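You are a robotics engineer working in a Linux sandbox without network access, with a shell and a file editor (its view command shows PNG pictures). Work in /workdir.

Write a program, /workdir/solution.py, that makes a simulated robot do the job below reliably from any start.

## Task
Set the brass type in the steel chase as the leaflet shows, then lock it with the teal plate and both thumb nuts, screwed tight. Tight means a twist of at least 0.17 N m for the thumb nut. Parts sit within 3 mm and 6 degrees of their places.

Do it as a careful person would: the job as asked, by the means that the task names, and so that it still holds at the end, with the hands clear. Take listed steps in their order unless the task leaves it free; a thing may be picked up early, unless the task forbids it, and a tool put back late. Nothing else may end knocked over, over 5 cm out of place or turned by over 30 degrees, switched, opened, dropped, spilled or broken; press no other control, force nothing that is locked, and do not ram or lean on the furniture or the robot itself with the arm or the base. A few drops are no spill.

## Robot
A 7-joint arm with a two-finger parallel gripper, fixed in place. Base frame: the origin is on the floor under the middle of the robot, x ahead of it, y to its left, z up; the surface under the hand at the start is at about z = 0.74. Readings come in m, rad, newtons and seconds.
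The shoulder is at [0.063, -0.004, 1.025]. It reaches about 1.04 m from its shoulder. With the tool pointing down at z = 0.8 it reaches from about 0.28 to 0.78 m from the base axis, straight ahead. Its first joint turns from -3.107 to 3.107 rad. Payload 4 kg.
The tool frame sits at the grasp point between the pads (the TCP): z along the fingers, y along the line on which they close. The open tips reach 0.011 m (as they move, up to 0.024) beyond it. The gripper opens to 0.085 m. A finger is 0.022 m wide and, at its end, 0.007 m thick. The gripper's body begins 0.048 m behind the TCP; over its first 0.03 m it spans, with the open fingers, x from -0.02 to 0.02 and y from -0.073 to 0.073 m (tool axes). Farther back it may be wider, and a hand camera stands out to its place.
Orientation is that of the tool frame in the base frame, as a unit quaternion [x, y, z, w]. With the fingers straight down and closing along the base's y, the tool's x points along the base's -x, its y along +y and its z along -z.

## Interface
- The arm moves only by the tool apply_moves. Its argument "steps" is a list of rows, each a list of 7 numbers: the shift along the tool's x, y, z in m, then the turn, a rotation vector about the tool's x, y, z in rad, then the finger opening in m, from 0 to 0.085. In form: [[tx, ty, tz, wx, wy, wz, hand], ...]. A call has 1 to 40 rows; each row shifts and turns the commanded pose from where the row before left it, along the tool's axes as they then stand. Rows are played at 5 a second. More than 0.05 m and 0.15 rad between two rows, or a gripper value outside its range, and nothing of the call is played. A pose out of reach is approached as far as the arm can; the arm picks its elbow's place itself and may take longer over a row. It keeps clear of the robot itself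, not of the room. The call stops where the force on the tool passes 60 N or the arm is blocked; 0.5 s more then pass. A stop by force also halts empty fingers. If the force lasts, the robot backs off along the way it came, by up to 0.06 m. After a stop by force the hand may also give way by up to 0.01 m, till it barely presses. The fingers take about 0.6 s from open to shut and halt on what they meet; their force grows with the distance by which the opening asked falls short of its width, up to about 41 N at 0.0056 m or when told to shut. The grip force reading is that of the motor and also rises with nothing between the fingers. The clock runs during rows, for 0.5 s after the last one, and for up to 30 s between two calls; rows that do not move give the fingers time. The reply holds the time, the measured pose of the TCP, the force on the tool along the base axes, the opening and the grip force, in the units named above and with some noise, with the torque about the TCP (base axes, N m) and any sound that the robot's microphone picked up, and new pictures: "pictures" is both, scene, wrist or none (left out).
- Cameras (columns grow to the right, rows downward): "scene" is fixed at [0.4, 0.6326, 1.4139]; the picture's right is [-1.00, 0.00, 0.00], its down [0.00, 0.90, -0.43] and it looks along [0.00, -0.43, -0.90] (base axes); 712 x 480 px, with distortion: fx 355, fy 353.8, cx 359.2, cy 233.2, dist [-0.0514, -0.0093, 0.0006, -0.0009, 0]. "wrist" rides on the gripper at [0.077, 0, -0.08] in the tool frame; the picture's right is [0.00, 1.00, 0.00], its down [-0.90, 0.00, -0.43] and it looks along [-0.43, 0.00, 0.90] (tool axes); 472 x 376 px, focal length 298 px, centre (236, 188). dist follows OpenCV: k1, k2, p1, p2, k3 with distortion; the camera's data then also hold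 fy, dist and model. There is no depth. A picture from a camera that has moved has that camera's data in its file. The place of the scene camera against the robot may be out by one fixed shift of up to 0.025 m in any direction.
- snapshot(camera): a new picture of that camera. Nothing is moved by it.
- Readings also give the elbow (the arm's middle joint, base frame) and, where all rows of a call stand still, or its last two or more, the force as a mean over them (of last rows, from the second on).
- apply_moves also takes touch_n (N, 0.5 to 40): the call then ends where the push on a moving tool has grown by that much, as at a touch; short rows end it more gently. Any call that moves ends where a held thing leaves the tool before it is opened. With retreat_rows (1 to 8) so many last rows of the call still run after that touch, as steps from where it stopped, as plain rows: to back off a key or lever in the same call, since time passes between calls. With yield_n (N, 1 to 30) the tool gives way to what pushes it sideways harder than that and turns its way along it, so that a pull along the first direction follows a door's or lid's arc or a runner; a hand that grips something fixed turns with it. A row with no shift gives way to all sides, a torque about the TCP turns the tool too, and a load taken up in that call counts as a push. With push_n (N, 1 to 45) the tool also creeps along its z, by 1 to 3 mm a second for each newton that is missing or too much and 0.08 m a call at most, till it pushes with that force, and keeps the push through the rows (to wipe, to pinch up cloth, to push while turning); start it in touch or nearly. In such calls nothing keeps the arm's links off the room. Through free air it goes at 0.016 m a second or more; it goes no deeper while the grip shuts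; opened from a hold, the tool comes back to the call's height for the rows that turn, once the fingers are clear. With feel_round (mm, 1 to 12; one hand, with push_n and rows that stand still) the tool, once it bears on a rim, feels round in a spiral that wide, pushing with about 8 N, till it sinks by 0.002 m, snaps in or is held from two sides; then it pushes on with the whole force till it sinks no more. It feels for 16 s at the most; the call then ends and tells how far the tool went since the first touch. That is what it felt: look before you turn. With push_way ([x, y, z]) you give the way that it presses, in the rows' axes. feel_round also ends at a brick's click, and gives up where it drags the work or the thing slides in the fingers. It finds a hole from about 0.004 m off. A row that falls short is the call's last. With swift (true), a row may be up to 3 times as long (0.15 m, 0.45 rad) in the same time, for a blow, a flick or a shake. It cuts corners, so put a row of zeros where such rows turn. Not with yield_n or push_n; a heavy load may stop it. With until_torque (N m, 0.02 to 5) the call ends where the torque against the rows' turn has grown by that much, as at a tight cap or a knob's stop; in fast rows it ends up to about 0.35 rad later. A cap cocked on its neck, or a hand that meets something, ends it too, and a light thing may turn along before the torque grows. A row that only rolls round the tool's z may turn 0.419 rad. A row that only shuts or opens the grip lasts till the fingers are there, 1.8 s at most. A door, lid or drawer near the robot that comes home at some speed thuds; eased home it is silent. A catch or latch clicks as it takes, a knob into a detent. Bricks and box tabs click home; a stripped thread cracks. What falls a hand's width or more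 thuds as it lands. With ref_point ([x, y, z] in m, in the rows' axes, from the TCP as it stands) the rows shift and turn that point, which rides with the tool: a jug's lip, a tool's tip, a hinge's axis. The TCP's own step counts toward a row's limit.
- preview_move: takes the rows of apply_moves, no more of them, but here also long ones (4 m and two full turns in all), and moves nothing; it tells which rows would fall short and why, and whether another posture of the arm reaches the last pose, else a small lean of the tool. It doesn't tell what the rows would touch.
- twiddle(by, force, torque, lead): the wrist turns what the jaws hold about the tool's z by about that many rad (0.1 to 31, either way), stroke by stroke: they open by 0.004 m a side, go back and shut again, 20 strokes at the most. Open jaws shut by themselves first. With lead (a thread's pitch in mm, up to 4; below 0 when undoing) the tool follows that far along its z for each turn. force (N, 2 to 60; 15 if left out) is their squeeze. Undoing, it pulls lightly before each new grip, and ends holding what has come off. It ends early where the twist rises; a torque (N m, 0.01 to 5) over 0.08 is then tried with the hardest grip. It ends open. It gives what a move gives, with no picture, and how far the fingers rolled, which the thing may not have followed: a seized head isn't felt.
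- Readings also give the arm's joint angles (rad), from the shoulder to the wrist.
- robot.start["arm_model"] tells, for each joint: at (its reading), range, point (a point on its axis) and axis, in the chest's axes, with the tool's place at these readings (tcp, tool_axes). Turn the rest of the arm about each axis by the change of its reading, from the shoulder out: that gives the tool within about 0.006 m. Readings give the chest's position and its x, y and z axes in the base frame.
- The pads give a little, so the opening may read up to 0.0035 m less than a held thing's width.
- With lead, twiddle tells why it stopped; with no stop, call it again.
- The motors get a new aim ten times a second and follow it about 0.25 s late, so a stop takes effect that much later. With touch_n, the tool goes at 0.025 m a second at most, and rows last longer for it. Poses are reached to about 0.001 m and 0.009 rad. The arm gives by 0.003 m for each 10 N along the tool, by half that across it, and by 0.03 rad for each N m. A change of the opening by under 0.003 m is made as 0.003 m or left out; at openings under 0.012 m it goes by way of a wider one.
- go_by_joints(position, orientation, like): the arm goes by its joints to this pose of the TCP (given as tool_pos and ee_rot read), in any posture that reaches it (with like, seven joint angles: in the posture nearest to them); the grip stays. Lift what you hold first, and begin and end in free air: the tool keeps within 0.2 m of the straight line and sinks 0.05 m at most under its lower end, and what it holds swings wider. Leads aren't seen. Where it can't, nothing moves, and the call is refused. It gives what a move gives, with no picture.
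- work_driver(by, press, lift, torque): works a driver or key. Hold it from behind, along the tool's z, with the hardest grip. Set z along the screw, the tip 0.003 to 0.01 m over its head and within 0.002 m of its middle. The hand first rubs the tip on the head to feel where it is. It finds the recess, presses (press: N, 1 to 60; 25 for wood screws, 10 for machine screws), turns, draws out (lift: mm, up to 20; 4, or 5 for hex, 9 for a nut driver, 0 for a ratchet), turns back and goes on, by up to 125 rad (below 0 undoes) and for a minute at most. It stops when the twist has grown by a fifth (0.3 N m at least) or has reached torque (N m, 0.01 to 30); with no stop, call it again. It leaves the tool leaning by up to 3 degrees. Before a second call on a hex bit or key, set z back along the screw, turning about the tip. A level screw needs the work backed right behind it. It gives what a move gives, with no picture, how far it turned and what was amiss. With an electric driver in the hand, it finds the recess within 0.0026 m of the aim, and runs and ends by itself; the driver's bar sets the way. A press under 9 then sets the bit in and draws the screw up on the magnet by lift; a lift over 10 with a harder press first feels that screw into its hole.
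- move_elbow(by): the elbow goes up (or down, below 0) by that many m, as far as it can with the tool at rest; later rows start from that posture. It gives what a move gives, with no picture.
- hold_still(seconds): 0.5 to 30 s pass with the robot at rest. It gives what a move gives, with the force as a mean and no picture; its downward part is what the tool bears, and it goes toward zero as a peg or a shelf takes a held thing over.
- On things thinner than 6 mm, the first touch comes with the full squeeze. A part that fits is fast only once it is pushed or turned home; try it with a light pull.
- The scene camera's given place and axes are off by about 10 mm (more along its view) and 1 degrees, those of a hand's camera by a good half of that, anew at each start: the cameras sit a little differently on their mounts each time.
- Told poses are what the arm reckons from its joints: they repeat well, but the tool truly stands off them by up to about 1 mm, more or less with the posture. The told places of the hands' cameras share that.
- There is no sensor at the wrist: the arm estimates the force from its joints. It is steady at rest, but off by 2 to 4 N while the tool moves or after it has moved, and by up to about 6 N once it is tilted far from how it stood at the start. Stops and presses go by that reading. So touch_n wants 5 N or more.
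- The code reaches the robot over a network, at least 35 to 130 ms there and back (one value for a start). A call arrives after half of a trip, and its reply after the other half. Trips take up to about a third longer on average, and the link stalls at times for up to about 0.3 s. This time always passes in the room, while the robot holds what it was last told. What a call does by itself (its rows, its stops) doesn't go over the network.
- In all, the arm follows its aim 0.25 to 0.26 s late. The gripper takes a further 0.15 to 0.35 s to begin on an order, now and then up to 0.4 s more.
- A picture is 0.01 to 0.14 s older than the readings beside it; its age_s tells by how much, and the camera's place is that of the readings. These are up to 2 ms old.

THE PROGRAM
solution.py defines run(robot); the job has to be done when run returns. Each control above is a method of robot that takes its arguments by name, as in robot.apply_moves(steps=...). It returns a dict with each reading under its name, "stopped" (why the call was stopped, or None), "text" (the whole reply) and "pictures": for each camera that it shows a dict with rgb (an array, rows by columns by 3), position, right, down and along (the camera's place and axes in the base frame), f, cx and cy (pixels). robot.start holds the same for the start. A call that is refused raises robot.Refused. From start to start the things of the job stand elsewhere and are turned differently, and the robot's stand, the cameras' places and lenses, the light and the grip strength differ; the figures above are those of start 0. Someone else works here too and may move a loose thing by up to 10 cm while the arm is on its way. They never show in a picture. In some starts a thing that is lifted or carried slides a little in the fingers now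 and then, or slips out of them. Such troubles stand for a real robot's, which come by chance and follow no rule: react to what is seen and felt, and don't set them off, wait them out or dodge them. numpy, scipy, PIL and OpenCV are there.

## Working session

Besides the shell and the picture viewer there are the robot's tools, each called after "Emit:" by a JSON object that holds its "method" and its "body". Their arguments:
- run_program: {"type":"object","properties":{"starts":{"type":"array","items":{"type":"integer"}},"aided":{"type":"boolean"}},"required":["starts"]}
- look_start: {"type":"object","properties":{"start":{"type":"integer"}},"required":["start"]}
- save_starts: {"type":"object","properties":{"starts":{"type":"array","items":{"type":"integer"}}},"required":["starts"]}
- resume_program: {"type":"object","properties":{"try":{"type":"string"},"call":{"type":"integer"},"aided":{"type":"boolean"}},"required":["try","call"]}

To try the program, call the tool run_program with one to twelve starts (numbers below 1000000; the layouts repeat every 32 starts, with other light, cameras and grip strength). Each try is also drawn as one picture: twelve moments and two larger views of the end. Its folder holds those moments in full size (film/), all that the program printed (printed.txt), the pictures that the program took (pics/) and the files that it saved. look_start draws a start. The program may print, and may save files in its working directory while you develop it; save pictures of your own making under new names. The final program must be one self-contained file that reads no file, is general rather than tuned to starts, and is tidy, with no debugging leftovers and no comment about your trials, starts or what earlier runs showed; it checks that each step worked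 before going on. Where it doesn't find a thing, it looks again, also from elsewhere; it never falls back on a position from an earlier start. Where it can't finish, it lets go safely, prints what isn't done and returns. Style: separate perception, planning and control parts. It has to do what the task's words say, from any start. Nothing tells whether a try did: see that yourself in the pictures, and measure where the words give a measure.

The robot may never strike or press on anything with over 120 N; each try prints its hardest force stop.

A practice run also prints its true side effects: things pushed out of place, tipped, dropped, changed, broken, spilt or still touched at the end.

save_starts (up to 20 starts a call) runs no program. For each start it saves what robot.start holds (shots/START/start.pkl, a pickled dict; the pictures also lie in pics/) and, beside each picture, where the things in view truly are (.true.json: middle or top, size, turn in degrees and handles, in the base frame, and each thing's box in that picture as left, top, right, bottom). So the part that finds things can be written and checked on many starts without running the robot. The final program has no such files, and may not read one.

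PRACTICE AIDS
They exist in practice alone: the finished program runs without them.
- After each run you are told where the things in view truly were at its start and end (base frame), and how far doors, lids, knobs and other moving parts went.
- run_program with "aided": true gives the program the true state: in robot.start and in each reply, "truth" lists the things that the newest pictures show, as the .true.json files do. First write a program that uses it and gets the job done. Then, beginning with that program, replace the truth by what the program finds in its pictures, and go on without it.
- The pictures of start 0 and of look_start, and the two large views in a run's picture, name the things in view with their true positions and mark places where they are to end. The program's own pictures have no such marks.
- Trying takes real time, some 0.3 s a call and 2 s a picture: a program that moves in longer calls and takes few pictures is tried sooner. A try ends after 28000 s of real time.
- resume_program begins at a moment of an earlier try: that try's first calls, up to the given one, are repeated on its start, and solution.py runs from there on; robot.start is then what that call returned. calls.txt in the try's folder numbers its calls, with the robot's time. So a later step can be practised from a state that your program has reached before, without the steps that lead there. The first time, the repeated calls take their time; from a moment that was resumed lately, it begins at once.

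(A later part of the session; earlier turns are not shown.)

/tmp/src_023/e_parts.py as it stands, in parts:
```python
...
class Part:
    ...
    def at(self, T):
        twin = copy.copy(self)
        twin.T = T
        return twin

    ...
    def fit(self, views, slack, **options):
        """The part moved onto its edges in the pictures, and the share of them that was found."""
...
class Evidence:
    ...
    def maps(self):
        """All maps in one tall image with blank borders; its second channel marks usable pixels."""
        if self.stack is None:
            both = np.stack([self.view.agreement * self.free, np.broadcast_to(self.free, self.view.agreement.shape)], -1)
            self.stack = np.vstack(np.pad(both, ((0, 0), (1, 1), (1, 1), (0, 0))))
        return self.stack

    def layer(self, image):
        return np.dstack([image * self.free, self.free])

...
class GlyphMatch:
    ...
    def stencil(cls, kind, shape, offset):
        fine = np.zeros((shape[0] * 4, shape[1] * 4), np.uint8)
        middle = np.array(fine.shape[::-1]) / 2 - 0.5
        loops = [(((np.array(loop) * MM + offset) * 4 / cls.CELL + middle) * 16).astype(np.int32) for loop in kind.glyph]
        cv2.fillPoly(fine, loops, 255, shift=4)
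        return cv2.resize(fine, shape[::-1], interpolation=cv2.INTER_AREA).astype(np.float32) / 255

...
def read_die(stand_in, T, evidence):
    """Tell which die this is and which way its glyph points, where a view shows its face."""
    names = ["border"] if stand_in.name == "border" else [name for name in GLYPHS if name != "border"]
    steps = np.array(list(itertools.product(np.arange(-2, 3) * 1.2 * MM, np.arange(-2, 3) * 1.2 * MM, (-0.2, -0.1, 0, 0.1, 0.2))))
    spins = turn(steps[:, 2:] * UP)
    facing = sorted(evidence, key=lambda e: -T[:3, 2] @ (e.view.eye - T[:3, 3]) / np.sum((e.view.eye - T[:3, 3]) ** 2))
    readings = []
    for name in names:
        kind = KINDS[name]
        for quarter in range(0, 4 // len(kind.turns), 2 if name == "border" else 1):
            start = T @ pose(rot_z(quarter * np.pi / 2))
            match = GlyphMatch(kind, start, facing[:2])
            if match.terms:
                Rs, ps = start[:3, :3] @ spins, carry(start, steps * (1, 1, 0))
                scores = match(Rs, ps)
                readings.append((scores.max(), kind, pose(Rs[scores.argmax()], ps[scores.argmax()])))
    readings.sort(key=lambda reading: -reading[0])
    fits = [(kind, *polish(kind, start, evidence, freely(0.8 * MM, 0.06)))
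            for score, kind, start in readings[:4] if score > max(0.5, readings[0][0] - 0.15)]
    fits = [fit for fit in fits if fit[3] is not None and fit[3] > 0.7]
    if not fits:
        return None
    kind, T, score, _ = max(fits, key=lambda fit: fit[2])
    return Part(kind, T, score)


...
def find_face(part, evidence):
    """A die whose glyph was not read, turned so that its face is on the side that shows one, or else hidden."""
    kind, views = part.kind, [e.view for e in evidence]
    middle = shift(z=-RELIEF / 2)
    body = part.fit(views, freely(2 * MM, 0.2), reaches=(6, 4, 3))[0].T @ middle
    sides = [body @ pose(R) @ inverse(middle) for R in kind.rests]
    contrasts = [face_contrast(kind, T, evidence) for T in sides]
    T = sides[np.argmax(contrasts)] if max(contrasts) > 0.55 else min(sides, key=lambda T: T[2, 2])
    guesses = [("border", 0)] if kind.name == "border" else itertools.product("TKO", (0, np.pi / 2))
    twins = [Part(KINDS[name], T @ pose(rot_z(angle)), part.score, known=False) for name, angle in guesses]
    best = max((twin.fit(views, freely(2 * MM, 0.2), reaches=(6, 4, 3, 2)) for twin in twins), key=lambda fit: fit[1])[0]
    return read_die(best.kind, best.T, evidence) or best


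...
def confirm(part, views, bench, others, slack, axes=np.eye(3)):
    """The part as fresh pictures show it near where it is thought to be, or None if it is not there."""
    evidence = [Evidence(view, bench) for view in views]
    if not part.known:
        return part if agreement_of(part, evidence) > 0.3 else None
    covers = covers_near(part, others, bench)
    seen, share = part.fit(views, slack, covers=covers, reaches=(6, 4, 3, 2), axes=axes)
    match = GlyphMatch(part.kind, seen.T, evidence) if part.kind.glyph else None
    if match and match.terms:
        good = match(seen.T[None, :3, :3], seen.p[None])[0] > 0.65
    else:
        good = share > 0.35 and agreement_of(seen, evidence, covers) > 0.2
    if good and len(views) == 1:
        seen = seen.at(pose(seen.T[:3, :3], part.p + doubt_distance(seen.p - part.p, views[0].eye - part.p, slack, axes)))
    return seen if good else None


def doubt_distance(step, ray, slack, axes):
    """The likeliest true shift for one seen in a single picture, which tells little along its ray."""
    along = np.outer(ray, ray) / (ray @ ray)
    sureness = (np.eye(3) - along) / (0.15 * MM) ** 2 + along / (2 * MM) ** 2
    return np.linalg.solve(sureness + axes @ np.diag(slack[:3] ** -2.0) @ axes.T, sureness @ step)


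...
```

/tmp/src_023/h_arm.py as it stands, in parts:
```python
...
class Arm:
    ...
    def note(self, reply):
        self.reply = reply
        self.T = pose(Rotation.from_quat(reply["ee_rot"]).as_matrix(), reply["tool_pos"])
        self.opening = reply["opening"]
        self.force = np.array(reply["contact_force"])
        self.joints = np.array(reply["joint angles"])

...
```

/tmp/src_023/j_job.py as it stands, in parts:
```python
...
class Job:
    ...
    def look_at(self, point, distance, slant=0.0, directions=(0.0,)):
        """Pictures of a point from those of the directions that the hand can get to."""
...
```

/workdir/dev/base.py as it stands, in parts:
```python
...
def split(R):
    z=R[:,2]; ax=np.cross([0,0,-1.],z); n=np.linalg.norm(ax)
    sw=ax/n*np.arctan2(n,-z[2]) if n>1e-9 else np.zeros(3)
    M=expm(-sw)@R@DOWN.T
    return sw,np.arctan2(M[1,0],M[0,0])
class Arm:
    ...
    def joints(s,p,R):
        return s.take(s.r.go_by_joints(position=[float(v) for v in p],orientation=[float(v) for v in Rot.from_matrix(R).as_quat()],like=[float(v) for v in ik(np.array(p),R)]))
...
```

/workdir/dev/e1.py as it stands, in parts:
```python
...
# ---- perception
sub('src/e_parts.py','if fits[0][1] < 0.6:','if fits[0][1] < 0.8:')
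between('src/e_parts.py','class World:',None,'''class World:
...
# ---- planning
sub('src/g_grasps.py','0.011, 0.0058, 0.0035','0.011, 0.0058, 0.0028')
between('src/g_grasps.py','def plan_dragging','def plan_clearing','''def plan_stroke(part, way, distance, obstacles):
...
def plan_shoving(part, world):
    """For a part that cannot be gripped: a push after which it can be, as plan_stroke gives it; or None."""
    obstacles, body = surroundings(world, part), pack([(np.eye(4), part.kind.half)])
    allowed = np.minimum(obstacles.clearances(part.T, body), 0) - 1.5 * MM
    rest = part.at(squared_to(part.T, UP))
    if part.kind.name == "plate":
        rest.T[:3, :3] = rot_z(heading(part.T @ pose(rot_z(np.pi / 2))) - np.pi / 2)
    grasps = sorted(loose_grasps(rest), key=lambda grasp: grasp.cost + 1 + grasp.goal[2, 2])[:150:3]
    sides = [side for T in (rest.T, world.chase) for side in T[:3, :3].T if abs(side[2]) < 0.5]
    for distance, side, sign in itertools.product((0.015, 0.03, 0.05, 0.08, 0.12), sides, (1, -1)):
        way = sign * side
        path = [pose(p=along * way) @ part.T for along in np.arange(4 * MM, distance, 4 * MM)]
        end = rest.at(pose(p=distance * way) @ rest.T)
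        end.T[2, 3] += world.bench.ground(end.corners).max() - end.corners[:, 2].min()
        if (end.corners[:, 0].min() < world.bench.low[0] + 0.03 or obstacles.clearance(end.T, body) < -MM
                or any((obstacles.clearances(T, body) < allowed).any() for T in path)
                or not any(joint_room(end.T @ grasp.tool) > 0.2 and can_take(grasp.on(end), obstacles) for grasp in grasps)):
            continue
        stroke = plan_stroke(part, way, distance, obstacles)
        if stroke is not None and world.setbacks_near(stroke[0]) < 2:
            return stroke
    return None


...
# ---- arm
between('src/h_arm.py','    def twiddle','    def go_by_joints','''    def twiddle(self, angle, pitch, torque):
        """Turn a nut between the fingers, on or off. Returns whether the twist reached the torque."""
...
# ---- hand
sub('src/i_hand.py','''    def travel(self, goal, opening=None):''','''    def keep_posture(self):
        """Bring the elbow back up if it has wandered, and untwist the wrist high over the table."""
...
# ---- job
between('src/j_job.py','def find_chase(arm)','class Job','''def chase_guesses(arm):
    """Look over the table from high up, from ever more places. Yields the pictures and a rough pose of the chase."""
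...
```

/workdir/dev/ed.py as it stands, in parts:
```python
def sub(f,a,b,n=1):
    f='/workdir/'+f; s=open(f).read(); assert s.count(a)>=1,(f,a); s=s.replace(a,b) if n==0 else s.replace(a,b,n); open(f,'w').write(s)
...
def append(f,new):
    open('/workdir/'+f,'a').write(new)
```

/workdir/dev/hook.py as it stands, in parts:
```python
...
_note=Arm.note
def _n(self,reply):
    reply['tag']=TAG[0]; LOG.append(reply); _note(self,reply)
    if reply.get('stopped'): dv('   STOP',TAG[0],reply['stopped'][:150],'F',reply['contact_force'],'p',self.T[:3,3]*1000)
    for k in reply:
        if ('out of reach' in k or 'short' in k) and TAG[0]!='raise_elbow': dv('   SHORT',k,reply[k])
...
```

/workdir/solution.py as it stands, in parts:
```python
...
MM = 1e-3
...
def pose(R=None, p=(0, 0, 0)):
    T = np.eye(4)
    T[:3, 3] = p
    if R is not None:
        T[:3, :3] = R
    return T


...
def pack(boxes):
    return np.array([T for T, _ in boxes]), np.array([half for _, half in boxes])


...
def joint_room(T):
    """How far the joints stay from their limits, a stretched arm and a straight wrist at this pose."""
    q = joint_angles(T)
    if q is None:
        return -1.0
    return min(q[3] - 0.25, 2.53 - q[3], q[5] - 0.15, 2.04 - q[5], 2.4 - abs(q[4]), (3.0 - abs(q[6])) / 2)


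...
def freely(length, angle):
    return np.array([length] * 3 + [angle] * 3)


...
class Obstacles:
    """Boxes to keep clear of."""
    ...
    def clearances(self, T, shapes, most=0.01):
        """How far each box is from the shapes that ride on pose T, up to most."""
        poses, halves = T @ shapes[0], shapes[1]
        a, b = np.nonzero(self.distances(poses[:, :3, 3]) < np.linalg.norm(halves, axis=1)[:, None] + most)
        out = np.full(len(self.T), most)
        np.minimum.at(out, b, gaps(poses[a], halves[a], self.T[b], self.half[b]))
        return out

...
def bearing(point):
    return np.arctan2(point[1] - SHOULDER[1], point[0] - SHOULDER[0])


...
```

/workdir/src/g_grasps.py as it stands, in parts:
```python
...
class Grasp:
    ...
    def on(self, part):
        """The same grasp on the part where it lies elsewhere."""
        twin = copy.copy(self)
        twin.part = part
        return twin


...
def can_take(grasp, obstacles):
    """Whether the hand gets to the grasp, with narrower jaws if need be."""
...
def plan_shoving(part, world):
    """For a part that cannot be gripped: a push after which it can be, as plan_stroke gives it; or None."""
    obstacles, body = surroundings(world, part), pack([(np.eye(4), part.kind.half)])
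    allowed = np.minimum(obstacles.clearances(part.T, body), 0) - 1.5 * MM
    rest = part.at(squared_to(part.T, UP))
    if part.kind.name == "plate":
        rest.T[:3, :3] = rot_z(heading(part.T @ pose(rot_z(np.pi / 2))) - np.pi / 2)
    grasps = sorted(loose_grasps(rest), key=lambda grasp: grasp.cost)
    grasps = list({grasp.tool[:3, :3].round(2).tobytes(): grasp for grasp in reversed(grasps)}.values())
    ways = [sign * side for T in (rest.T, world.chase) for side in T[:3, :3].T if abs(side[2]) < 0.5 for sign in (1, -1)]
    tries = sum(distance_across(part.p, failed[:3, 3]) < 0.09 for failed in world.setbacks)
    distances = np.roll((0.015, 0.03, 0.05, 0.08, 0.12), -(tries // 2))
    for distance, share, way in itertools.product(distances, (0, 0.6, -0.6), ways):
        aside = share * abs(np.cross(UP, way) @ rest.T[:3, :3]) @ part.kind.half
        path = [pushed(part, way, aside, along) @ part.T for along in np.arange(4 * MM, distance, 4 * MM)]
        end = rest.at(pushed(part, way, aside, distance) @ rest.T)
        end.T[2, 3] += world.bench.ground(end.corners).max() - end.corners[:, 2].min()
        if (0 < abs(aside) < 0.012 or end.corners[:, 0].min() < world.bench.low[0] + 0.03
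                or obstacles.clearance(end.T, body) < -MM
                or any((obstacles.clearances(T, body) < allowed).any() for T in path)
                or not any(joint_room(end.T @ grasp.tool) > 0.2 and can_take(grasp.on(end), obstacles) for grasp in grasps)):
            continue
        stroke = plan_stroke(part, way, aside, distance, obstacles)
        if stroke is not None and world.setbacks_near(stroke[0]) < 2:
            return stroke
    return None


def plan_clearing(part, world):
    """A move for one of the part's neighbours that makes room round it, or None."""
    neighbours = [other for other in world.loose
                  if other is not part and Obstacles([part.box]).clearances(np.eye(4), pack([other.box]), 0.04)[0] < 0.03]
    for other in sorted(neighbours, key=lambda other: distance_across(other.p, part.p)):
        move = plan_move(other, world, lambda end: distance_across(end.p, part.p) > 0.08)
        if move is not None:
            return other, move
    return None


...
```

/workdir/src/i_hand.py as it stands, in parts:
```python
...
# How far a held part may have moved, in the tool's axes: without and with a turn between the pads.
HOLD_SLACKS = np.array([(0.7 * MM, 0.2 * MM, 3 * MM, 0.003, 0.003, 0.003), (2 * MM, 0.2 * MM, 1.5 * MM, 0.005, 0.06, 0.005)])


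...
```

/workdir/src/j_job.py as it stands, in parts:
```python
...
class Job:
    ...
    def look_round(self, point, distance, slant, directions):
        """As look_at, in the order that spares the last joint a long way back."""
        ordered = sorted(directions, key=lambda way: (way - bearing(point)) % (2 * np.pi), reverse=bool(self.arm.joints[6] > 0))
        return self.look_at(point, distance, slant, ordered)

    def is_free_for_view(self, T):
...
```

```bash
cd /workdir/dev; python3 build.py; cat build.py; cd ..; python3 - <<'E'
import ast,re,collections
src=open('solution.py').read(); t=ast.parse(src)
words=collections.Counter(re.findall(r'[A-Za-z_]\w*',src))
defs=set()
for n in ast.walk(t):
    if isinstance(n,(ast.FunctionDef,ast.ClassDef)): defs.add(n.name)
    if isinstance(n,ast.Name) and isinstance(n.ctx,ast.Store): defs.add(n.id)
    if isinstance(n,ast.Attribute) and isinstance(n.ctx,ast.Store): defs.add(n.attr)
    if isinstance(n,ast.alias): defs.add((n.asname or n.name))
print('once:',sorted(d for d in defs if words[d]<2))
# attributes stored but never loaded
loads={n.attr for n in ast.walk(t) if isinstance(n,ast.Attribute) and isinstance(n.ctx,ast.Load)}
print('attr never read:',{n.attr for n in ast.walk(t) if isinstance(n,ast.Attribute) and isinstance(n.ctx,ast.Store)}-loads)
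for f in ast.walk(t):
    if isinstance(f,ast.FunctionDef):
        st={n.id for n in ast.walk(f) if isinstance(n,ast.Name) and isinstance(n.ctx,ast.Store)}|{a.arg for a in f.args.args}
        ld={n.id for n in ast.walk(f) if isinstance(n,ast.Name) and isinstance(n.ctx,ast.Load)}
        u=st-ld-{'_','self','cls'}
        if u: print(f.name,u)
for i,l in enumerate(src.split('\n'),1):
    if len(l)>120: print(i,len(l),l.strip()[:100])
E
cat src/c_camera.py
```

```text
2779 lines
import glob,sys
s=''.join(open(f).read() for f in sorted(glob.glob('/workdir/src/[a-z]_*.py')))
if len(sys.argv)>1: s+='\n\n'+open('/workdir/dev/hook.py').read()+'\n\n'+''.join(open(f'/workdir/dev/{a}.py').read() for a in sys.argv[1:])
open('/workdir/solution.py','w').write(s); compile(s,'solution.py','exec'); print(len(s.splitlines()),'lines')
once: ['__call__', 'force']
attr never read: {'force'}
857 121 good = (abs(normal @ (b.eye - a.eye)) / np.sqrt(size) < 1.5 * MM) & (depth > 0.1) & (depth < 0.8) & 
981 121 both = np.stack([self.view.agreement * self.free, np.broadcast_to(self.free, self.view.agreement.sha
1068 121 loops = [(((np.array(loop) * MM + offset) * 4 / cls.CELL + middle) * 16).astype(np.int32) for loop i
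1097 130 steps = np.array(list(itertools.product(np.arange(-2, 3) * 1.2 * MM, np.arange(-2, 3) * 1.2 * MM, (-
1144 121 best = max((twin.fit(views, freely(2 * MM, 0.2), reaches=(6, 4, 3, 2)) for twin in twins), key=lambd
1436 122 seen = seen.at(pose(seen.T[:3, :3], part.p + doubt_distance(seen.p - part.p, views[0].eye - part.p, 
2039 121 ways = [sign * side for T in (rest.T, world.chase) for side in T[:3, :3].T if abs(side[2]) < 0.5 for
2050 125 or not any(joint_room(end.T @ grasp.tool) > 0.2 and can_take(grasp.on(end), obstacles) for grasp in 
2061 122 if other is not part and Obstacles([part.box]).clearances(np.eye(4), pack([other.box]), 0.04)[0] < 0
2205 125 HOLD_SLACKS = np.array([(0.7 * MM, 0.2 * MM, 3 * MM, 0.003, 0.003, 0.003), (2 * MM, 0.2 * MM, 1.5 * 
2589 128 ordered = sorted(directions, key=lambda way: (way - bearing(point)) % (2 * np.pi), reverse=bool(self


# =============================================================================
# Perception: pictures and edges
# =============================================================================

class Camera:
    """Where the wrist camera really sits on the tool, its lens, and how the table looks in it."""

    def __init__(self, picture):
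        self.mount = CAMERA_MOUNT
        self.focal = picture["f"]
        self.centre = np.array([picture["cx"], picture["cy"]]) - 0.5
        self.table_colour = None


class View:
    """One wrist picture and the tool pose that it was taken from."""

    def __init__(self, reply, camera):
        picture = reply["pictures"]["wrist"]
        u, _, v = np.linalg.svd(np.array([picture["right"], picture["down"], picture["along"]]).T)
        self.tool = pose(u @ v, picture["position"]) @ inverse(CAMERA_MOUNT)
        self.opening = reply["opening"]
        self.rgb = picture["rgb"].astype(np.float32)
        self.light = np.minimum(self.rgb[..., 0], self.rgb[..., 1]) ** np.float32(1.5)
        self.camera = camera
        self.mount_at(camera.mount)

    def mount_at(self, mount):
        self.T = self.tool @ mount
        self.eye = self.T[:3, 3]

    def project(self, points):
        c = (points - self.eye) @ self.T[:3, :3]
        return c[..., :2] / np.maximum(c[..., 2:], 1e-3) * self.camera.focal + self.camera.centre

    def rays(self, pixels):
        xy = (np.asarray(pixels, float) - self.camera.centre) / self.camera.focal
        return np.concatenate([xy, np.ones(xy.shape[:-1] + (1,))], -1) @ self.T[:3, :3].T

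    def on_level(self, pixels, z):
        rays = self.rays(pixels)
        return self.eye + rays * ((z - self.eye[2]) / rays[..., 2:])

    def inside(self, pixels, margin=3):
        rows, columns = self.rgb.shape[:2]
        u, v = pixels[..., 0], pixels[..., 1]
        return (u > margin) & (u < columns - 1 - margin) & (v > margin) & (v < rows - 1 - margin)

    def fingers(self, margin=1.5 * MM):
        return finger_boxes(self.opening, self.tool, margin)

    def sees(self, point, margin=15):
        point = np.asarray(point)
        return bool(self.inside(self.project(point), margin)) and not hidden(point[None], self.eye, self.fingers())[0]


def sample(image, pixels, smooth=cv2.INTER_LINEAR, border=cv2.BORDER_REPLICATE):
    """The image at a two-dimensional array of pixel places."""
    return cv2.remap(image, pixels.astype(np.float32, copy=False), None, smooth, borderMode=border)


def find_edges(view, points, ways, numbers, covers, reach):
    """Search the picture across model edges, up to reach pixels to each side.

    Returns the points used, where the edges were found, their normals and their weights.
    """
    pixels = view.project(points)
    used = np.nonzero(view.inside(pixels) & ~hidden(points, view.eye, covers))[0]
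    if len(used) < 3:
        return used[:0], np.zeros((0, 2)), np.zeros((0, 2)), np.zeros(0)
    pixels, numbers = pixels[used], numbers[used]
    along = view.project(points[used] + 1e-4 * ways[used]) - pixels
    along /= np.linalg.norm(along, axis=1, keepdims=True) + 1e-12
    across = np.c_[-along[:, 1], along[:, 0]]

    a, b = cKDTree(pixels).query_pairs(5, output_type="ndarray").T
    gap = abs(((pixels[a] - pixels[b]) * across[a]).sum(1))
    beside = gap > 0.3 + 0.35 * abs(((pixels[a] - pixels[b]) * along[a]).sum(1))
    close = (numbers[a] != numbers[b]) & (abs((along[a] * along[b]).sum(1)) > 0.9) & beside & (gap < 3)
    alone = np.ones(len(used))
    alone[a[close]] = alone[b[close]] = 0.05

    steps = np.arange(-reach - 1.5, reach + 1.51, 0.5)
    line = pixels[:, None] + steps[None, :, None] * across[:, None]
    profile = sum(sample(view.rgb, line + j * along[:, None], cv2.INTER_CUBIC) for j in (-1.2, 0, 1.2)) / 3
    slope = np.linalg.norm(profile[:, 3:] - profile[:, :-3], axis=2) / 1.5
    places = (steps[3:] + steps[:-3]) / 2
    peaks = (slope[:, 1:-1] >= slope[:, :-2]) & (slope[:, 1:-1] > slope[:, 2:])
    best = (np.sqrt(slope[:, 1:-1]) * peaks * np.exp(-(places[1:-1] / reach) ** 2)).argmax(1) + 1
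    row = np.arange(len(best))
    before, peak, after = slope[row, best - 1], slope[row, best], slope[row, best + 1]
    offset = places[best] + 0.25 * (before - after) / np.minimum(before - 2 * peak + after, -1e-6)
    weight = peaks[row, best - 1] * peak ** 2 / (peak ** 2 + 25) * alone
    return used, pixels + np.clip(offset, -reach, reach)[:, None] * across, across, weight


def edge_misses(view, points, found):
    used, pixels, across, _ = found
    return ((view.project(points[used]) - pixels) * across).sum(1)


def robust_step(misses, x, weights, stiffness, reach):
    """One Gauss-Newton step on misses(x) that discounts outliers; stiffness draws x to zero."""
    r = misses(x)
    J = np.array([(misses(x + d) - r) / 1e-5 for d in np.eye(len(x)) * 1e-5]).T
    step = np.zeros(len(x))
    for _ in range(6):
        w = weights / (1 + ((r + J @ step) / (reach / 5)) ** 2)
        step = -np.linalg.solve(J.T @ (J * w[:, None]) + np.diag(stiffness), J.T @ (w * r) + stiffness * x)
    return x + step


def freely(length, angle):
    return np.array([length] * 3 + [angle] * 3)


def levelly(length, angle):
    return np.array([length, length, 1e-7, 1e-7, 1e-7, angle])


def fit_edges(views, T, edges, blocks, slack, covers=(), reaches=(4, 3, 2, 2), axes=np.eye(3)):
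    """Move a shape until its edges lie on those in the pictures.

    Returns its pose and the share of its edges that were found. slack is the expected size of
    the correction along and about each of the axes.
    """
    points, ways, numbers = edges

    def moved(step):
        return pose(turn(axes @ step[3:]) @ T[:3, :3], T[:3, 3] + axes @ step[:3])

    def misses(step):
        placed = carry(moved(step), points)
        return np.concatenate([edge_misses(v, placed, f) for v, f in zip(views, found)])

    x = np.zeros(6)
    for reach in reaches:
        now = moved(x)
        boxes = [box(low, high, now) for low, high in blocks] + list(covers)
        found = [find_edges(v, carry(now, points), ways @ now[:3, :3].T, numbers, boxes + v.fingers(), reach)
                 for v in views]
        weights = np.concatenate([f[3] for f in found])
        if weights.sum() < 8:
            return T, 0.0
        x = robust_step(misses, x, weights, 1 / np.square(slack), reach)
    return moved(x), float(np.mean((abs(misses(x)) < 0.7) & (weights > 0.02)))


# =============================================================================
# Perception: the chase, and the camera's own place
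# =============================================================================

def finger_view(views):
    """What all the pictures have in common, namely the fingers, as a view in the tool's frame."""
    view = copy.copy(views[0])
    view.rgb = np.median([v.rgb for v in views], 0).astype(np.float32)
    view.tool = np.eye(4)
    view.mount_at(CAMERA_MOUNT)
    return view


def rough_mount(views):
    """The camera's place on the tool, from where the fingers show."""
    view = finger_view(views)
    points, ways, _ = along_lines(finger_lines(view.opening), 2 * MM)
    grey = cv2.GaussianBlur(np.log(view.rgb.mean(2) + 10), (0, 0), 1.5)
    slopes = np.dstack([cv2.Sobel(grey, cv2.CV_32F, k, 1 - k) for k in (1, 0)])
    along = view.project(points + 1e-4 * ways) - view.project(points)
    along /= np.linalg.norm(along, axis=1, keepdims=True)
    best = np.zeros(3)
    for span, step in ((24, 1.5), (2, 0.5)):
        a = np.arange(-span, span + 0.01, step) * MM
        shifts = best + np.stack(np.meshgrid(a, a[abs(a) <= 0.012], a), -1).reshape(-1, 3)
        pixels = view.project(points[None] - shifts[:, None])
        slope = sample(slopes, pixels)
        strength = abs(slope[..., 0] * along[:, 1] - slope[..., 1] * along[:, 0])
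        best = shifts[(strength / (strength + 0.3) * view.inside(pixels)).sum(1).argmax()]
    return pose(p=best) @ CAMERA_MOUNT


def rough_chase(view):
    """Match the outline of the rails against a view from above. Returns a score and the pose."""
    cell = 1.5 * MM
    middle = view.on_level(view.camera.centre, TABLE_Z + CHASE_BASE + RAIL_HEIGHT)
    xs = np.arange(-170, 171) * cell
    grid = np.stack([*np.meshgrid(xs, xs), np.zeros((len(xs), len(xs)))], -1)
    logs = cv2.GaussianBlur(np.log(view.rgb + 10), (0, 0), 0.7)

    def slopes(T):
        pixels = view.project(carry(T, grid))
        plan = cv2.GaussianBlur(sample(logs, pixels), (0, 0), 0.6)
        return [cv2.Sobel(plan, cv2.CV_32F, k, 1 - k) * view.inside(pixels)[..., None] for k in (1, 0)]

    outline = [(a, b) for a, b in CHASE_LINES if a[2] > 0 or CHASE_END in (a[0], b[0])]
    points, ways, _ = along_lines(outline, cell)
    lengthwise = abs(ways[:, 0]) > 0.5
    cells = np.round(points / cell).astype(int) + (12, 50, 0)
    stencil = np.zeros((2, 101, 141), np.float32)
    stencil[lengthwise.astype(int), cells[:, 1], cells[:, 0]] = np.where(lengthwise, 1, 1.5)

    gx, gy = [g.sum(2) for g in slopes(pose(p=middle))]
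    size = np.hypot(gx, gy)
    degrees = np.degrees(np.arctan2(gy, gx)).round().astype(int) % 90
    votes = np.bincount(degrees.ravel(), (size / (size + 1) * (size > 0.4)).ravel(), 90)
    votes = sum(np.roll(votes, k) * (3 - abs(k)) for k in range(-2, 3))
    peaks = [a for a in np.argsort(-votes) if votes[a] >= max(votes[a - 1], votes[(a + 1) % 90])][:2]

    best = (-1, None)
    for peak, quarter, bit in itertools.product(peaks, range(4), (-1.5, 0, 1.5)):
        T = pose(rot_z(np.radians(peak + 90 * quarter + bit)), middle)
        gx, gy = [np.linalg.norm(g, axis=2) for g in slopes(T)]
        scores = 0
        for a, b, marks in ((gx, gy, stencil[0]), (gy, gx, stencil[1])):
            edge = (np.clip(a - 2 * b, 0, None) / (a + 0.25)).astype(np.float32)
            scores = scores + cv2.matchTemplate(edge - cv2.blur(edge, (9, 9)), marks, cv2.TM_CCORR) / stencil.sum()
        _, score, _, (i, j) = cv2.minMaxLoc(scores)
        if score > best[0]:
            best = (score, T @ shift(xs[i + 12], xs[j + 50], -RAIL_HEIGHT))
    return best


def calibrate(views, more_views, chase):
    """Fit the camera's mount and lens together with the chase's pose.

    The fingers fix the camera's place on the tool; the chase, seen from all sides, fixes its axes.
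    Returns the chase's pose and the share of its edges that were found.
    """
    camera = views[0].camera
    mount, focal = camera.mount, camera.focal
    hand = finger_view(views + more_views)
    finger_edges = along_lines(finger_lines(hand.opening), 0.7 * MM)
    points, ways, numbers = CHASE_EDGES

    def adopt(x):
        camera.mount, camera.focal = mount @ nudge(x[6:12]), focal * (1 + x[12])
        hand.mount_at(camera.mount)
        for view, play in zip(views, x[13:].reshape(-1, 6)):
            view.mount_at(nudge(play) @ camera.mount)
        return chase @ nudge(x[:6])

    def misses(x):
        moved = carry(adopt(x), points)
        return np.concatenate([edge_misses(v, moved, f) for v, f in zip(views, found)]
                              + [edge_misses(hand, finger_edges[0], found[-1])])

    x = np.zeros(13 + 6 * len(views))
    for reach in (8, 8, 6, 5, 4, 3, 3, 2, 2, 2, 2):
        now = adopt(x)
        found = [find_edges(v, carry(now, points), ways @ now[:3, :3].T, numbers, chase_boxes(now) + v.fingers(), reach)
                 for v in views] + [find_edges(hand, *finger_edges, [], min(reach, 3))]
        weights = np.concatenate([f[3] for f in found])
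        slack = [1.0] * 12 + [0.01 if reach == 2 else 1e-6] + ([0.3 * MM] * 3 + [1e-3] * 3) * len(views)
        x = robust_step(misses, x, weights, 1 / np.square(slack), reach)
    share = float(np.mean((abs(misses(x)) < 0.7) & (weights > 0.02)))
    fitted = adopt(x)
    for view in views + more_views:
        view.mount_at(camera.mount)
    middle = carry(fitted, CHASE_MIDDLE)
    return pose(rot_z(heading(fitted)), middle) @ pose(p=np.negative(CHASE_MIDDLE)), share
```

```bash
cd /workdir; cat src/d_bench.py src/f_paths.py
```

```text
# =============================================================================
# Perception: materials, the boards and the leaflet
# =============================================================================

# Material, weight, mean and spread of log(red / green), log(green / blue) and log(green),
# all taken relative to the table's colour.
COLOURS = (
    (TABLE, 3.0, (0.0, 0.01, -0.05), (0.025, 0.03, 0.25)), (TABLE, 1.0, (0.02, 0.03, -0.6), (0.035, 0.04, 0.22)),
    (TABLE, 1.0, (-0.03, -0.085, -0.3), (0.025, 0.03, 0.4)), (TABLE, 0.1, (-0.02, -0.04, 0.45), (0.04, 0.04, 0.1)),
    (MAT, 3.0, (-0.18, 0.045, -0.82), (0.045, 0.04, 0.27)),
    (RIM, 3.0, (0.13, 0.23, -0.1), (0.04, 0.05, 0.22)), (RIM, 1.0, (-0.02, 0.15, -0.5), (0.07, 0.06, 0.2)),
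    (RIM, 1.0, (0.17, 0.25, -0.7), (0.06, 0.07, 0.25)),
    (BRASS, 1.0, (0.1, 0.66, -1.1), (0.06, 0.16, 0.28)), (BRASS, 1.0, (0.2, 0.6, -0.3), (0.04, 0.08, 0.25)),
    (BRASS, 0.5, (0.12, 0.52, 0.25), (0.05, 0.08, 0.13)),
    (GLYPH, 0.7, (0.06, 0.27, 0.3), (0.035, 0.06, 0.13)), (GLYPH, 0.4, (0.09, 0.28, -0.4), (0.04, 0.08, 0.4)),
    (GLYPH, 0.1, (-0.03, 0.15, 0.47), (0.04, 0.07, 0.07)),
    (BLACK, 1.0, (0.07, 0.08, -1.38), (0.045, 0.1, 0.24)),
    (WOOD, 1.0, (0.31, 0.21, -0.62), (0.045, 0.055, 0.2)), (WOOD, 1.0, (0.34, 0.3, -1.4), (0.055, 0.09, 0.28)),
    (TEAL, 2.0, (-0.7, -0.07, -0.35), (0.12, 0.04, 0.27)), (TEAL, 1.0, (-0.6, 0.0, -1.2), (0.13, 0.1, 0.35)),
)

# How well a pixel of each material (rows) speaks for brass, wood, teal and a die's face (columns).
AGREEMENT = np.array([(1, -0.3, -0.5, 0.4), (-0.3, 1, -0.5, -0.3), (-1, -1, 1, -1), (0, 0, 0, 0),
                      (0.6, -0.3, -0.5, 1), (0, -0.1, -0.1, 1), (-1, -1, -1, -1), (-1, -1, -1, -1),
                      (-1, -1, -1, -1)], np.float32)


def table_colour(views):
    pixels = np.vstack([v.rgb[::6, ::6].reshape(-1, 3) for v in views])
    return np.median(pixels[pixels[:, 1] > np.percentile(pixels[:, 1], 45)], axis=0)


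def materials(view, near_rim):
    """For each pixel, how likely each material is."""
    logs = np.log((cv2.GaussianBlur(view.rgb, (0, 0), 0.5) + 4) / (view.camera.table_colour + 4))
    features = (logs[..., 0] - logs[..., 1], logs[..., 1] - logs[..., 2], logs[..., 1])
    odds = np.zeros((len(AGREEMENT),) + logs.shape[:2], np.float32)
    for material, weight, means, spreads in COLOURS:
        closeness = 1 / (1 + sum(((f - m) / s) ** 2 for f, m, s in zip(features, means, spreads)) / 8)
        odds[material] += np.square(closeness * closeness * closeness) * float(weight / np.prod(spreads))
    odds[RIM] *= near_rim
    return odds / (odds.sum(0) + 0.02)


def paint(view, image, points, value, grow=0):
    """Fill the outline of these points."""
    ahead = (points - view.eye) @ view.T[:3, 2] > 0.005
    if ahead.sum() > 2:
        hull = cv2.convexHull((np.clip(view.project(points[ahead]), -2000, 2000) * 16).astype(np.int32))
        cv2.fillConvexPoly(image, hull, value, shift=4)
        if grow:
            cv2.polylines(image, [hull], True, value, 2 * grow, shift=4)


def box_points(shape):
    T, half = shape
    steps = np.array(list(itertools.product(np.linspace(-1, 1, 5), repeat=3)))
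    return carry(T, steps * half)


class Bench:
    """The table round the chase, with the two boards and the leaflet on it."""

    FRONT, BACK, SIDE = 0.222, 0.32, 0.59

    def __init__(self, chase, leaflet):
        self.chase, self.leaflet = chase, leaflet
        self.middle = carry(chase, CHASE_MIDDLE)
        self.table = chase[2, 3] - CHASE_BASE
        self.low = self.middle[:2] - (self.FRONT, self.SIDE)
        self.high = self.middle[:2] + (self.BACK, self.SIDE)
        self.boards = []

    def grid(self, cell, z, around=None, radius=0.0):
        low, high = self.low, self.high
        if around is not None:
            low, high = np.maximum(low, around[:2] - radius), np.minimum(high, around[:2] + radius)
        x, y = np.meshgrid(*[np.arange(a, b, cell) for a, b in zip(low, high)])
        return np.stack([x, y, np.full(x.shape, z)], -1).astype(np.float32)

    def ground(self, points):
        """The height of the table, the board or the chase's floor under the points."""
        z = np.full(np.shape(points)[:-1], self.table)
        for T, half in self.boards + chase_boxes(self.chase)[:1]:
            over = (abs(carry(inverse(T), points)[..., :2]) < half[:2]).all(-1)
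            z[over] = np.maximum(z[over], T[2, 3] + half[2])
        return z

    def is_on_chase(self, point):
        return np.all(abs(carry(inverse(self.chase), point) - CHASE_MIDDLE)[:2] < (0.12, CHASE_HALF + 0.02))

    def walls(self):
        """What may stand round the table, and the leaflet with some room to spare."""
        x, y = self.middle[:2]
        sides = [box((x - 1, y + s * (self.SIDE - 0.01), 0), (x + 1, y + s, 2)) for s in (-1, 1)]
        return sides + [(T, half + 8 * MM) for T, half in self.leaflet]

    def top(self, height=0.0):
        """The table as a box, raised by a height."""
        return box((*self.low - 0.02, 0.5), (*self.high + 0.5, self.table + height))

    def open_pixels(self, view):
        """Where the picture shows the table and what lies on it."""
        rows, columns = view.rgb.shape[:2]
        pixels = np.indices((columns, rows), np.float32).T
        spots = view.on_level(pixels, self.table + 0.01).reshape(-1, 3)
        inside = ((spots[:, :2] > self.low) & (spots[:, :2] < self.high)).all(1)
        mask = (inside & ~hidden(spots, view.eye, self.leaflet)).reshape(rows, columns).astype(np.uint8)
        for shape in view.fingers():
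            paint(view, mask, box_points(shape), 0)
        return mask.astype(np.float32)

    def rim_pixels(self, view):
        near = np.full(view.rgb.shape[:2], 0.0 if self.boards else 1.0, np.float32)
        for T, half in self.boards:
            for axis, side in itertools.product((0, 1), (-1, 1)):
                low, high = -half - 1.5 * MM, half + 1.5 * MM
                low[axis], high[axis] = side * (half[axis] - 5.5 * MM), side * (half[axis] + 1.5 * MM)
                paint(view, near, box_points(box(low, high, T)), 1.0)
        return near

    def find_boards(self, views):
        self.boards = []
        grid = self.grid(MM, self.table + MAT_HEIGHT)
        total, count = np.zeros((2,) + grid.shape[:2], np.float32)
        for view in views:
            pixels, seen = view.project(grid), self.open_pixels(view)
            total += sample(materials(view, 1.0)[MAT] * seen, pixels, border=cv2.BORDER_CONSTANT)
            count += sample(seen, pixels, border=cv2.BORDER_CONSTANT)
        green = cv2.morphologyEx((total > 0.5 * count + 0.01).astype(np.uint8), cv2.MORPH_OPEN, np.ones((7, 7)))
        _, labels, stats, _ = cv2.connectedComponentsWithStats(green)
        for label in 1 + np.nonzero(stats[1:, cv2.CC_STAT_AREA] > 8000)[0]:
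            middle, size, degrees = cv2.minAreaRect(grid[labels == label][:, :2] / np.float32(MM))
            half = np.array(size) * MM / 2 + 4 * MM
            T = pose(rot_z(np.radians(degrees)), (middle[0] * MM, middle[1] * MM, self.table))
            self.boards.append(box((*-half, 0), (*half, MAT_HEIGHT), T))

    def prepare(self, view):
        """Give the view its maps of agreement with the parts' materials."""
        if not hasattr(view, "agreement"):
            view.seen = self.open_pixels(view)
            view.agreement = np.tensordot(AGREEMENT.T, materials(view, self.rim_pixels(view)), 1)
        return view


def raised_points(views):
    """Points of printed detail that two views agree on."""
    sift = cv2.SIFT_create()
    features = [sift.detectAndCompute(v.rgb[..., 1].astype(np.uint8), None) for v in views]
    found = [np.zeros((0, 3))]
    for (a, (keys_a, marks_a)), (b, (keys_b, marks_b)) in itertools.combinations(zip(views, features), 2):
        if min(len(keys_a), len(keys_b)) < 2 or np.linalg.norm(a.eye - b.eye) < 0.06:
            continue
        pairs = [m for m, n in cv2.BFMatcher().knnMatch(marks_a, marks_b, k=2) if m.distance < 0.8 * n.distance]
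        if not pairs:
            continue
        ra, rb = a.rays([keys_a[m.queryIdx].pt for m in pairs]), b.rays([keys_b[m.trainIdx].pt for m in pairs])
        normal = np.cross(ra, rb)
        size = (normal * normal).sum(1) + 1e-12
        depth = (np.cross(b.eye - a.eye, rb) * normal).sum(1) / size
        good = (abs(normal @ (b.eye - a.eye)) / np.sqrt(size) < 1.5 * MM) & (depth > 0.1) & (depth < 0.8) & (size > 0.02)
        found.append((a.eye + depth[:, None] * ra)[good])
    return np.vstack(found)


def print_middle(views, T):
    """Where along the plane T a sheet of the leaflet's width takes in the most of the detail that all views show."""
    cell = 2 * MM
    across, upward = np.meshgrid(np.arange(-0.4, 0.4, cell), np.arange(0.01, LEAFLET_HEIGHT - 0.04, cell))
    sheet = carry(T, np.stack([across, upward, 0 * across], -1))
    detail = np.full(across.shape, np.inf)
    for view in views:
        pixels = view.project(sheet)
        seen = view.inside(pixels) & ~hidden(sheet.reshape(-1, 3), view.eye, view.fingers(6 * MM)).reshape(across.shape)
        steps = cv2.morphologyEx(np.log(sample(view.rgb[..., 1], pixels) + 10), cv2.MORPH_BLACKHAT, np.ones((1, 5)))
        detail[seen] = np.minimum(detail, cv2.blur(steps, (3, 3)))[seen]
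    profile = np.where(np.isfinite(detail), detail, 0).sum(0) / (np.isfinite(detail).sum(0) + 10)
    sums = np.convolve(np.sqrt(profile), np.ones(round((LEAFLET_WIDTH - 0.03) / cell)), "same")
    return across[0, sums.argmax()]


def find_leaflet(views, table):
    """The leaflet as a thin leaning box, in a list that is empty if none stands there."""
    points = raised_points(views)
    points = points[points[:, 2] > table + 0.035]
    if len(points) < 25:
        return []
    best = np.zeros(len(points), bool)
    for a, b, c in np.random.default_rng(0).choice(points, (400, 3)):
        normal = np.cross(b - a, c - a)
        on_plane = abs((points - a) @ normal) < 3 * MM * np.linalg.norm(normal)
        if on_plane.sum() > best.sum() and abs(normal[2]) < 0.9 * np.linalg.norm(normal):
            best = on_plane
    if best.sum() < 25:
        return []
    middle = points[best].mean(0)
    normal = np.linalg.svd(points[best] - middle, full_matrices=False)[2][2]
    normal *= np.sign(normal[2])
    across = np.cross(UP, normal) / np.hypot(*normal[:2])
    upward = np.cross(normal, across)
    T = pose(np.c_[across, upward, normal], middle - upward * (middle[2] - table) / upward[2])
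    T = T @ shift(x=print_middle(views, T))
    return [box((-LEAFLET_WIDTH / 2, 0, -0.01), (LEAFLET_WIDTH / 2, LEAFLET_HEIGHT, 2 * MM), T)]


# =============================================================================
# Planning: paths and viewpoints
# =============================================================================

# The hand and what it holds travel this high over the table, above all that lies on it.
HOVER = 0.048


class Obstacles:
    """Boxes to keep clear of."""

    def __init__(self, boxes):
        self.T, self.half = pack(boxes)

    def distances(self, points):
        """From each point to each box."""
        local = np.einsum("bji,abj->abi", self.T[:, :3, :3], points[:, None] - self.T[:, :3, 3])
        return np.linalg.norm(np.maximum(abs(local) - self.half, 0), axis=2)

    def clearances(self, T, shapes, most=0.01):
        """How far each box is from the shapes that ride on pose T, up to most."""
        poses, halves = T @ shapes[0], shapes[1]
        a, b = np.nonzero(self.distances(poses[:, :3, 3]) < np.linalg.norm(halves, axis=1)[:, None] + most)
        out = np.full(len(self.T), most)
        np.minimum.at(out, b, gaps(poses[a], halves[a], self.T[b], self.half[b]))
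        return out

    def clearance(self, T, shapes):
        return self.clearances(T, shapes).min()


def air_limits(world):
    """What bounds the room in which the hand travels."""
    bench = world.bench
    return Obstacles([bench.top(HOVER - 6 * MM), *bench.walls(), *(part.box for part in world.loose)])


@functools.lru_cache(maxsize=64)
def hand_shapes(opening, held=None):
    """The boxes of the hand and of what it holds, in the tool's frame."""
    return pack(hand_boxes(opening) + ([held.box] if held else []))


def lowest(T, shapes):
    poses = T @ shapes[0]
    return (poses[:, 2, 3] - (abs(poses[:, 2, :3]) * shapes[1]).sum(1)).min()


def lifted(T, shapes, world):
    """The pose straight above T at which the hand may travel."""
    T = shift(z=max(0.0, world.bench.table + HOVER - lowest(T, shapes))) @ T
    limits = air_limits(world)
    for rise in np.arange(0, 0.05, 0.005):
        if limits.clearance(shift(z=rise) @ T, shapes) > 5 * MM:
            return shift(z=rise) @ T
    return T


def lean_and_yaw(R):
    """Split a tool orientation into a lean about a level axis and a yaw."""
    axis = np.cross(-UP, R[:, 2])
    size = np.linalg.norm(axis)
    lean = axis / size * np.arctan2(size, -R[2, 2]) if size > 1e-9 else np.zeros(3)
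    return lean, heading(turn(-lean) @ R @ DOWN)


def straight_path(start, goal, step=0.045):
    """Poses on a straight line; the hand yaws the way round that the last joint allows."""
    (lean0, yaw0), (lean1, yaw1) = lean_and_yaw(start[:3, :3]), lean_and_yaw(goal[:3, :3])
    way = goal[:3, 3] - start[:3, 3]
    short = wrap(yaw1 - yaw0)
    for yaw in (short, short - np.copysign(2 * np.pi, short), short):
        angle = abs(yaw) + np.linalg.norm(lean1 - lean0)
        n = max(1, int(np.ceil(max(np.linalg.norm(way) / step, angle / 0.145))))
        poses = [pose(turn(lean0 + (lean1 - lean0) * t) @ rot_z(yaw0 + yaw * t) @ DOWN, start[:3, 3] + way * t)
                 for t in np.linspace(0, 1, n + 1)]
        rolls = [q[6] for q in map(joint_angles, poses) if q is not None]
        if np.all(abs(np.diff(rolls)) < np.pi):
            break
    return poses[1:]


def viewpoint(target, distance, yaw, slant=0.0, toward=None):
    """The tool pose whose camera looks at target, slanted from the vertical toward a bearing."""
    upright = rot_z(yaw) @ rot_y(np.arcsin(-CAMERA_MOUNT[0, 2])) @ DOWN
    toward = yaw if toward is None else toward
    R = turn(slant * np.array([np.sin(toward), -np.cos(toward), 0])) @ upright
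    eye = np.asarray(target) - distance * R @ CAMERA_MOUNT[:3, 2]
    return pose(R, eye - R @ CAMERA_MOUNT[:3, 3])


def bearing(point):
    return np.arctan2(point[1] - SHOULDER[1], point[0] - SHOULDER[0])


def plan_view(target, distance, slant, toward, joints, is_free):
    """A handy, free tool pose for a look at target, as near to the wished direction as can be."""
    for farther, outward in itertools.product((0, 0.04, 0.08, 0.14), (0, 0.15, 0.3, 0.45, 0.6)):
        lean = slant * level(toward) + outward * level(bearing(target))
        options = []
        for yaw in bearing(target) + np.radians(np.arange(30, 331, 30)):
            T = viewpoint(target, distance + farther, yaw, np.linalg.norm(lean), np.arctan2(lean[1], lean[0]))
            if reachable(T):
                q = joint_angles(T)
                options.append((np.linalg.norm(q - joints) + 2 * (q[3] - 1.5) ** 2 + 3 * (1 + T[2, 2]), T))
        for _, T in sorted(options, key=lambda option: option[0]):
            if is_free(T):
                return T
    return None


def hub_pose(point, reach, z):
    """The hand pointing down with all joints at ease, on the way from the robot to a point."""
    way = bearing(point)
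    return pose(rot_z(way + np.pi) @ DOWN, SHOULDER * (1, 1, 0) + reach * level(way) + z * UP)


def plan_detours(start, goal, world):
    """The best few sets of waypoints that take a part round the work in the chase rather than over it."""
    work = Obstacles([(part.T, part.kind.half + UP) for part in world.fitted()])
    x, y, _ = carry(inverse(world.chase), goal[:3, 3])
    back, end, side = -0.05, CHASE_END + 0.03, CHASE_HALF + 0.035
    posts = [(back, -side), (back, side), (end, -side), (end, side), (x + 0.02, -side), (end, y)]
    posts = carry(world.chase, np.c_[posts, np.zeros(len(posts))])

    def legs(way):
        corners = np.array([start[:3, 3], *way, goal[:3, 3]])
        return corners, np.linalg.norm(np.diff(corners[:, :2], axis=0), axis=1)

    def cost(way):
        corners, lengths = legs(way)
        points = np.linspace(corners[:-1], corners[1:], 20).reshape(-1, 3)
        nearness = np.maximum(0.035 - work.distances(points).min(1), 0).reshape(20, -1).mean(0)
        return lengths @ (1 + 400 * nearness) + 0.02 * len(way)

    def waypoints(way):
        lengths = legs(way)[1]
        poses = [line[int(share * (len(line) - 1))] for share in np.cumsum(lengths) / (lengths.sum() + 1e-9)]
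        return [pose(T[:3, :3], (*post[:2], max(start[2, 3], goal[2, 3]))) for T, post in zip(poses, way)]

    line = straight_path(start, goal, 0.01)
    ways = sorted((way for count in range(4) for way in itertools.permutations(posts, count)), key=cost)
    return [waypoints(way) for way in ways[:12]]


def plan_route(start, goal, shapes, world, carrying):
    """Waypoints of a free way between two poses in the air, or None."""
    limits = air_limits(world)
    allowed = min(0.0, limits.clearance(start, shapes) - MM)
    room = min(0.03, joint_room(start) - 0.01)
    hub = hub_pose(np.mean([start[:3, 3], goal[:3, 3]], 0), 0.46, world.bench.table + 0.17)

    def works(route):
        poses = [start]
        for waypoint in route:
            poses += straight_path(poses[-1], waypoint, 0.03)
        if any(joint_room(T) < room or joint_angles(T) is None for T in poses[1:]):
            return False
        steps = np.diff([joint_angles(T) for T in poses[1:]], axis=0)
        return np.all(abs(steps) < 0.7) and all(limits.clearance(T, shapes) > allowed for T in poses[1:])

    ways = plan_detours(start, goal, world) if carrying and world.filled else []
    for way, (rise, inward) in itertools.product(ways + [[], [hub]], ((0, 0), (0.03, 0), (0.06, 0.03), (0.12, 0.08))):
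        raised = [pose(p=rise * UP - inward * level(bearing(T[:3, 3]))) @ T for T in (start, *way, goal)]
        route = (raised if rise else way) + [goal]
        if works(route):
            return route
    return None
```

```bash
cd /workdir; python3 - <<'E'
import sys; sys.path.insert(0,'/workdir/dev')
from ed import *
sub('src/h_arm.py','''        self.force = np.array(reply["contact_force"])\n''','')
sub('dev/hook.py',"LOG.append(reply); _note(self,reply)","LOG.append(reply); _note(self,reply); self.force=np.array(reply['contact_force'])")
sub('src/d_bench.py','''        good = (abs(normal @ (b.eye - a.eye)) / np.sqrt(size) < 1.5 * MM) & (depth > 0.1) & (depth < 0.8) & (size > 0.02)
''','''        miss = abs(normal @ (b.eye - a.eye)) / np.sqrt(size)
        good = (miss < 1.5 * MM) & (depth > 0.1) & (depth < 0.8) & (size > 0.02)
''')
e='src/e_parts.py'
sub(e,'''            both = np.stack([self.view.agreement * self.free, np.broadcast_to(self.free, self.view.agreement.shape)], -1)
''','''            both = np.array([self.layer(image) for image in self.view.agreement])
''')
sub(e,'''        loops = [(((np.array(loop) * MM + offset) * 4 / cls.CELL + middle) * 16).astype(np.int32) for loop in kind.glyph]
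        cv2.fillPoly(fine, loops, 255, shift=4)
''','''        loops = [(np.array(loop) * MM + offset) * 4 / cls.CELL + middle for loop in kind.glyph]
        cv2.fillPoly(fine, [(loop * 16).astype(np.int32) for loop in loops], 255, shift=4)
''')
sub(e,'''    steps = np.array(list(itertools.product(np.arange(-2, 3) * 1.2 * MM, np.arange(-2, 3) * 1.2 * MM, (-0.2, -0.1, 0, 0.1, 0.2))))
''','''    steps = np.array(list(itertools.product(range(-2, 3), repeat=3))) * (1.2 * MM, 1.2 * MM, 0.1)
''')
sub(e,'''    best = max((twin.fit(views, freely(2 * MM, 0.2), reaches=(6, 4, 3, 2)) for twin in twins), key=lambda fit: fit[1])[0]
''','''    fits = [twin.fit(views, freely(2 * MM, 0.2), reaches=(6, 4, 3, 2)) for twin in twins]
    best = max(fits, key=lambda fit: fit[1])[0]
''')
sub(e,'''        seen = seen.at(pose(seen.T[:3, :3], part.p + doubt_distance(seen.p - part.p, views[0].eye - part.p, slack, axes)))
''','''        step = doubt_distance(seen.p - part.p, views[0].eye - part.p, slack, axes)
        seen = seen.at(pose(seen.T[:3, :3], part.p + step))
''')
g='src/g_grasps.py'
sub(g,'''    ways = [sign * side for T in (rest.T, world.chase) for side in T[:3, :3].T if abs(side[2]) < 0.5 for sign in (1, -1)]
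''','''    sides = [side for T in (rest.T, world.chase) for side in T[:3, :3].T if abs(side[2]) < 0.5]
    ways = [sign * side for side in sides for sign in (1, -1)]
''')
sub(g,'''                or not any(joint_room(end.T @ grasp.tool) > 0.2 and can_take(grasp.on(end), obstacles) for grasp in grasps)):
''','''                or not any(can_take(grasp.on(end), obstacles) for grasp in grasps
                           if joint_room(end.T @ grasp.tool) > 0.2)):
''')
sub(g,'''    neighbours = [other for other in world.loose
                  if other is not part and Obstacles([part.box]).clearances(np.eye(4), pack([other.box]), 0.04)[0] < 0.03]
''','''    body = Obstacles([part.box])
    neighbours = [other for other in world.loose
                  if other is not part and body.clearances(np.eye(4), pack([other.box]), 0.04)[0] < 0.03]
''')
sub('src/i_hand.py','''HOLD_SLACKS = np.array([(0.7 * MM, 0.2 * MM, 3 * MM, 0.003, 0.003, 0.003), (2 * MM, 0.2 * MM, 1.5 * MM, 0.005, 0.06, 0.005)])
''','''HOLD_SLACKS = np.array([(0.7 * MM, 0.2 * MM, 3 * MM, 0.003, 0.003, 0.003),
                        (2 * MM, 0.2 * MM, 1.5 * MM, 0.005, 0.06, 0.005)])
''')
sub('src/j_job.py','''        ordered = sorted(directions, key=lambda way: (way - bearing(point)) % (2 * np.pi), reverse=bool(self.arm.joints[6] > 0))
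        return self.look_at(point, distance, slant, ordered)
''','''        ordered = sorted(directions, key=lambda way: (way - bearing(point)) % (2 * np.pi))
        return self.look_at(point, distance, slant, ordered[::-1] if self.arm.joints[6] > 0 else ordered)
''')
E
cd dev; python3 build.py x_job; timeout 500 python3 mock3.py 009_start0 2>&1 | tail -5; python3 build.py; awk 'length>120' ../solution.py; tail -20 ../solution.py
```

```text
2869 lines
20 69
The type is set and locked.
done 694
2785 lines
        with contextlib.suppress(Mishap):
            hand.withdraw()
        missing = [PLACES[number][0].name for number in self.world.open_places()]
        print("Not in place: " + ", ".join(missing) if missing else "The type is set and locked.")


def run(robot):
    arm = Arm(robot)
    try:
        world, chase_views = get_bearings(arm)
    except (GiveUp, Mishap) as trouble:
        return print("Nothing is done:", trouble)
    job = Job(arm, world)
    try:
        job.first_survey(chase_views)
        job.work()
    except (GiveUp, robot.Refused) as trouble:
        print("Giving up:", trouble)
    finally:
        job.finish()
```

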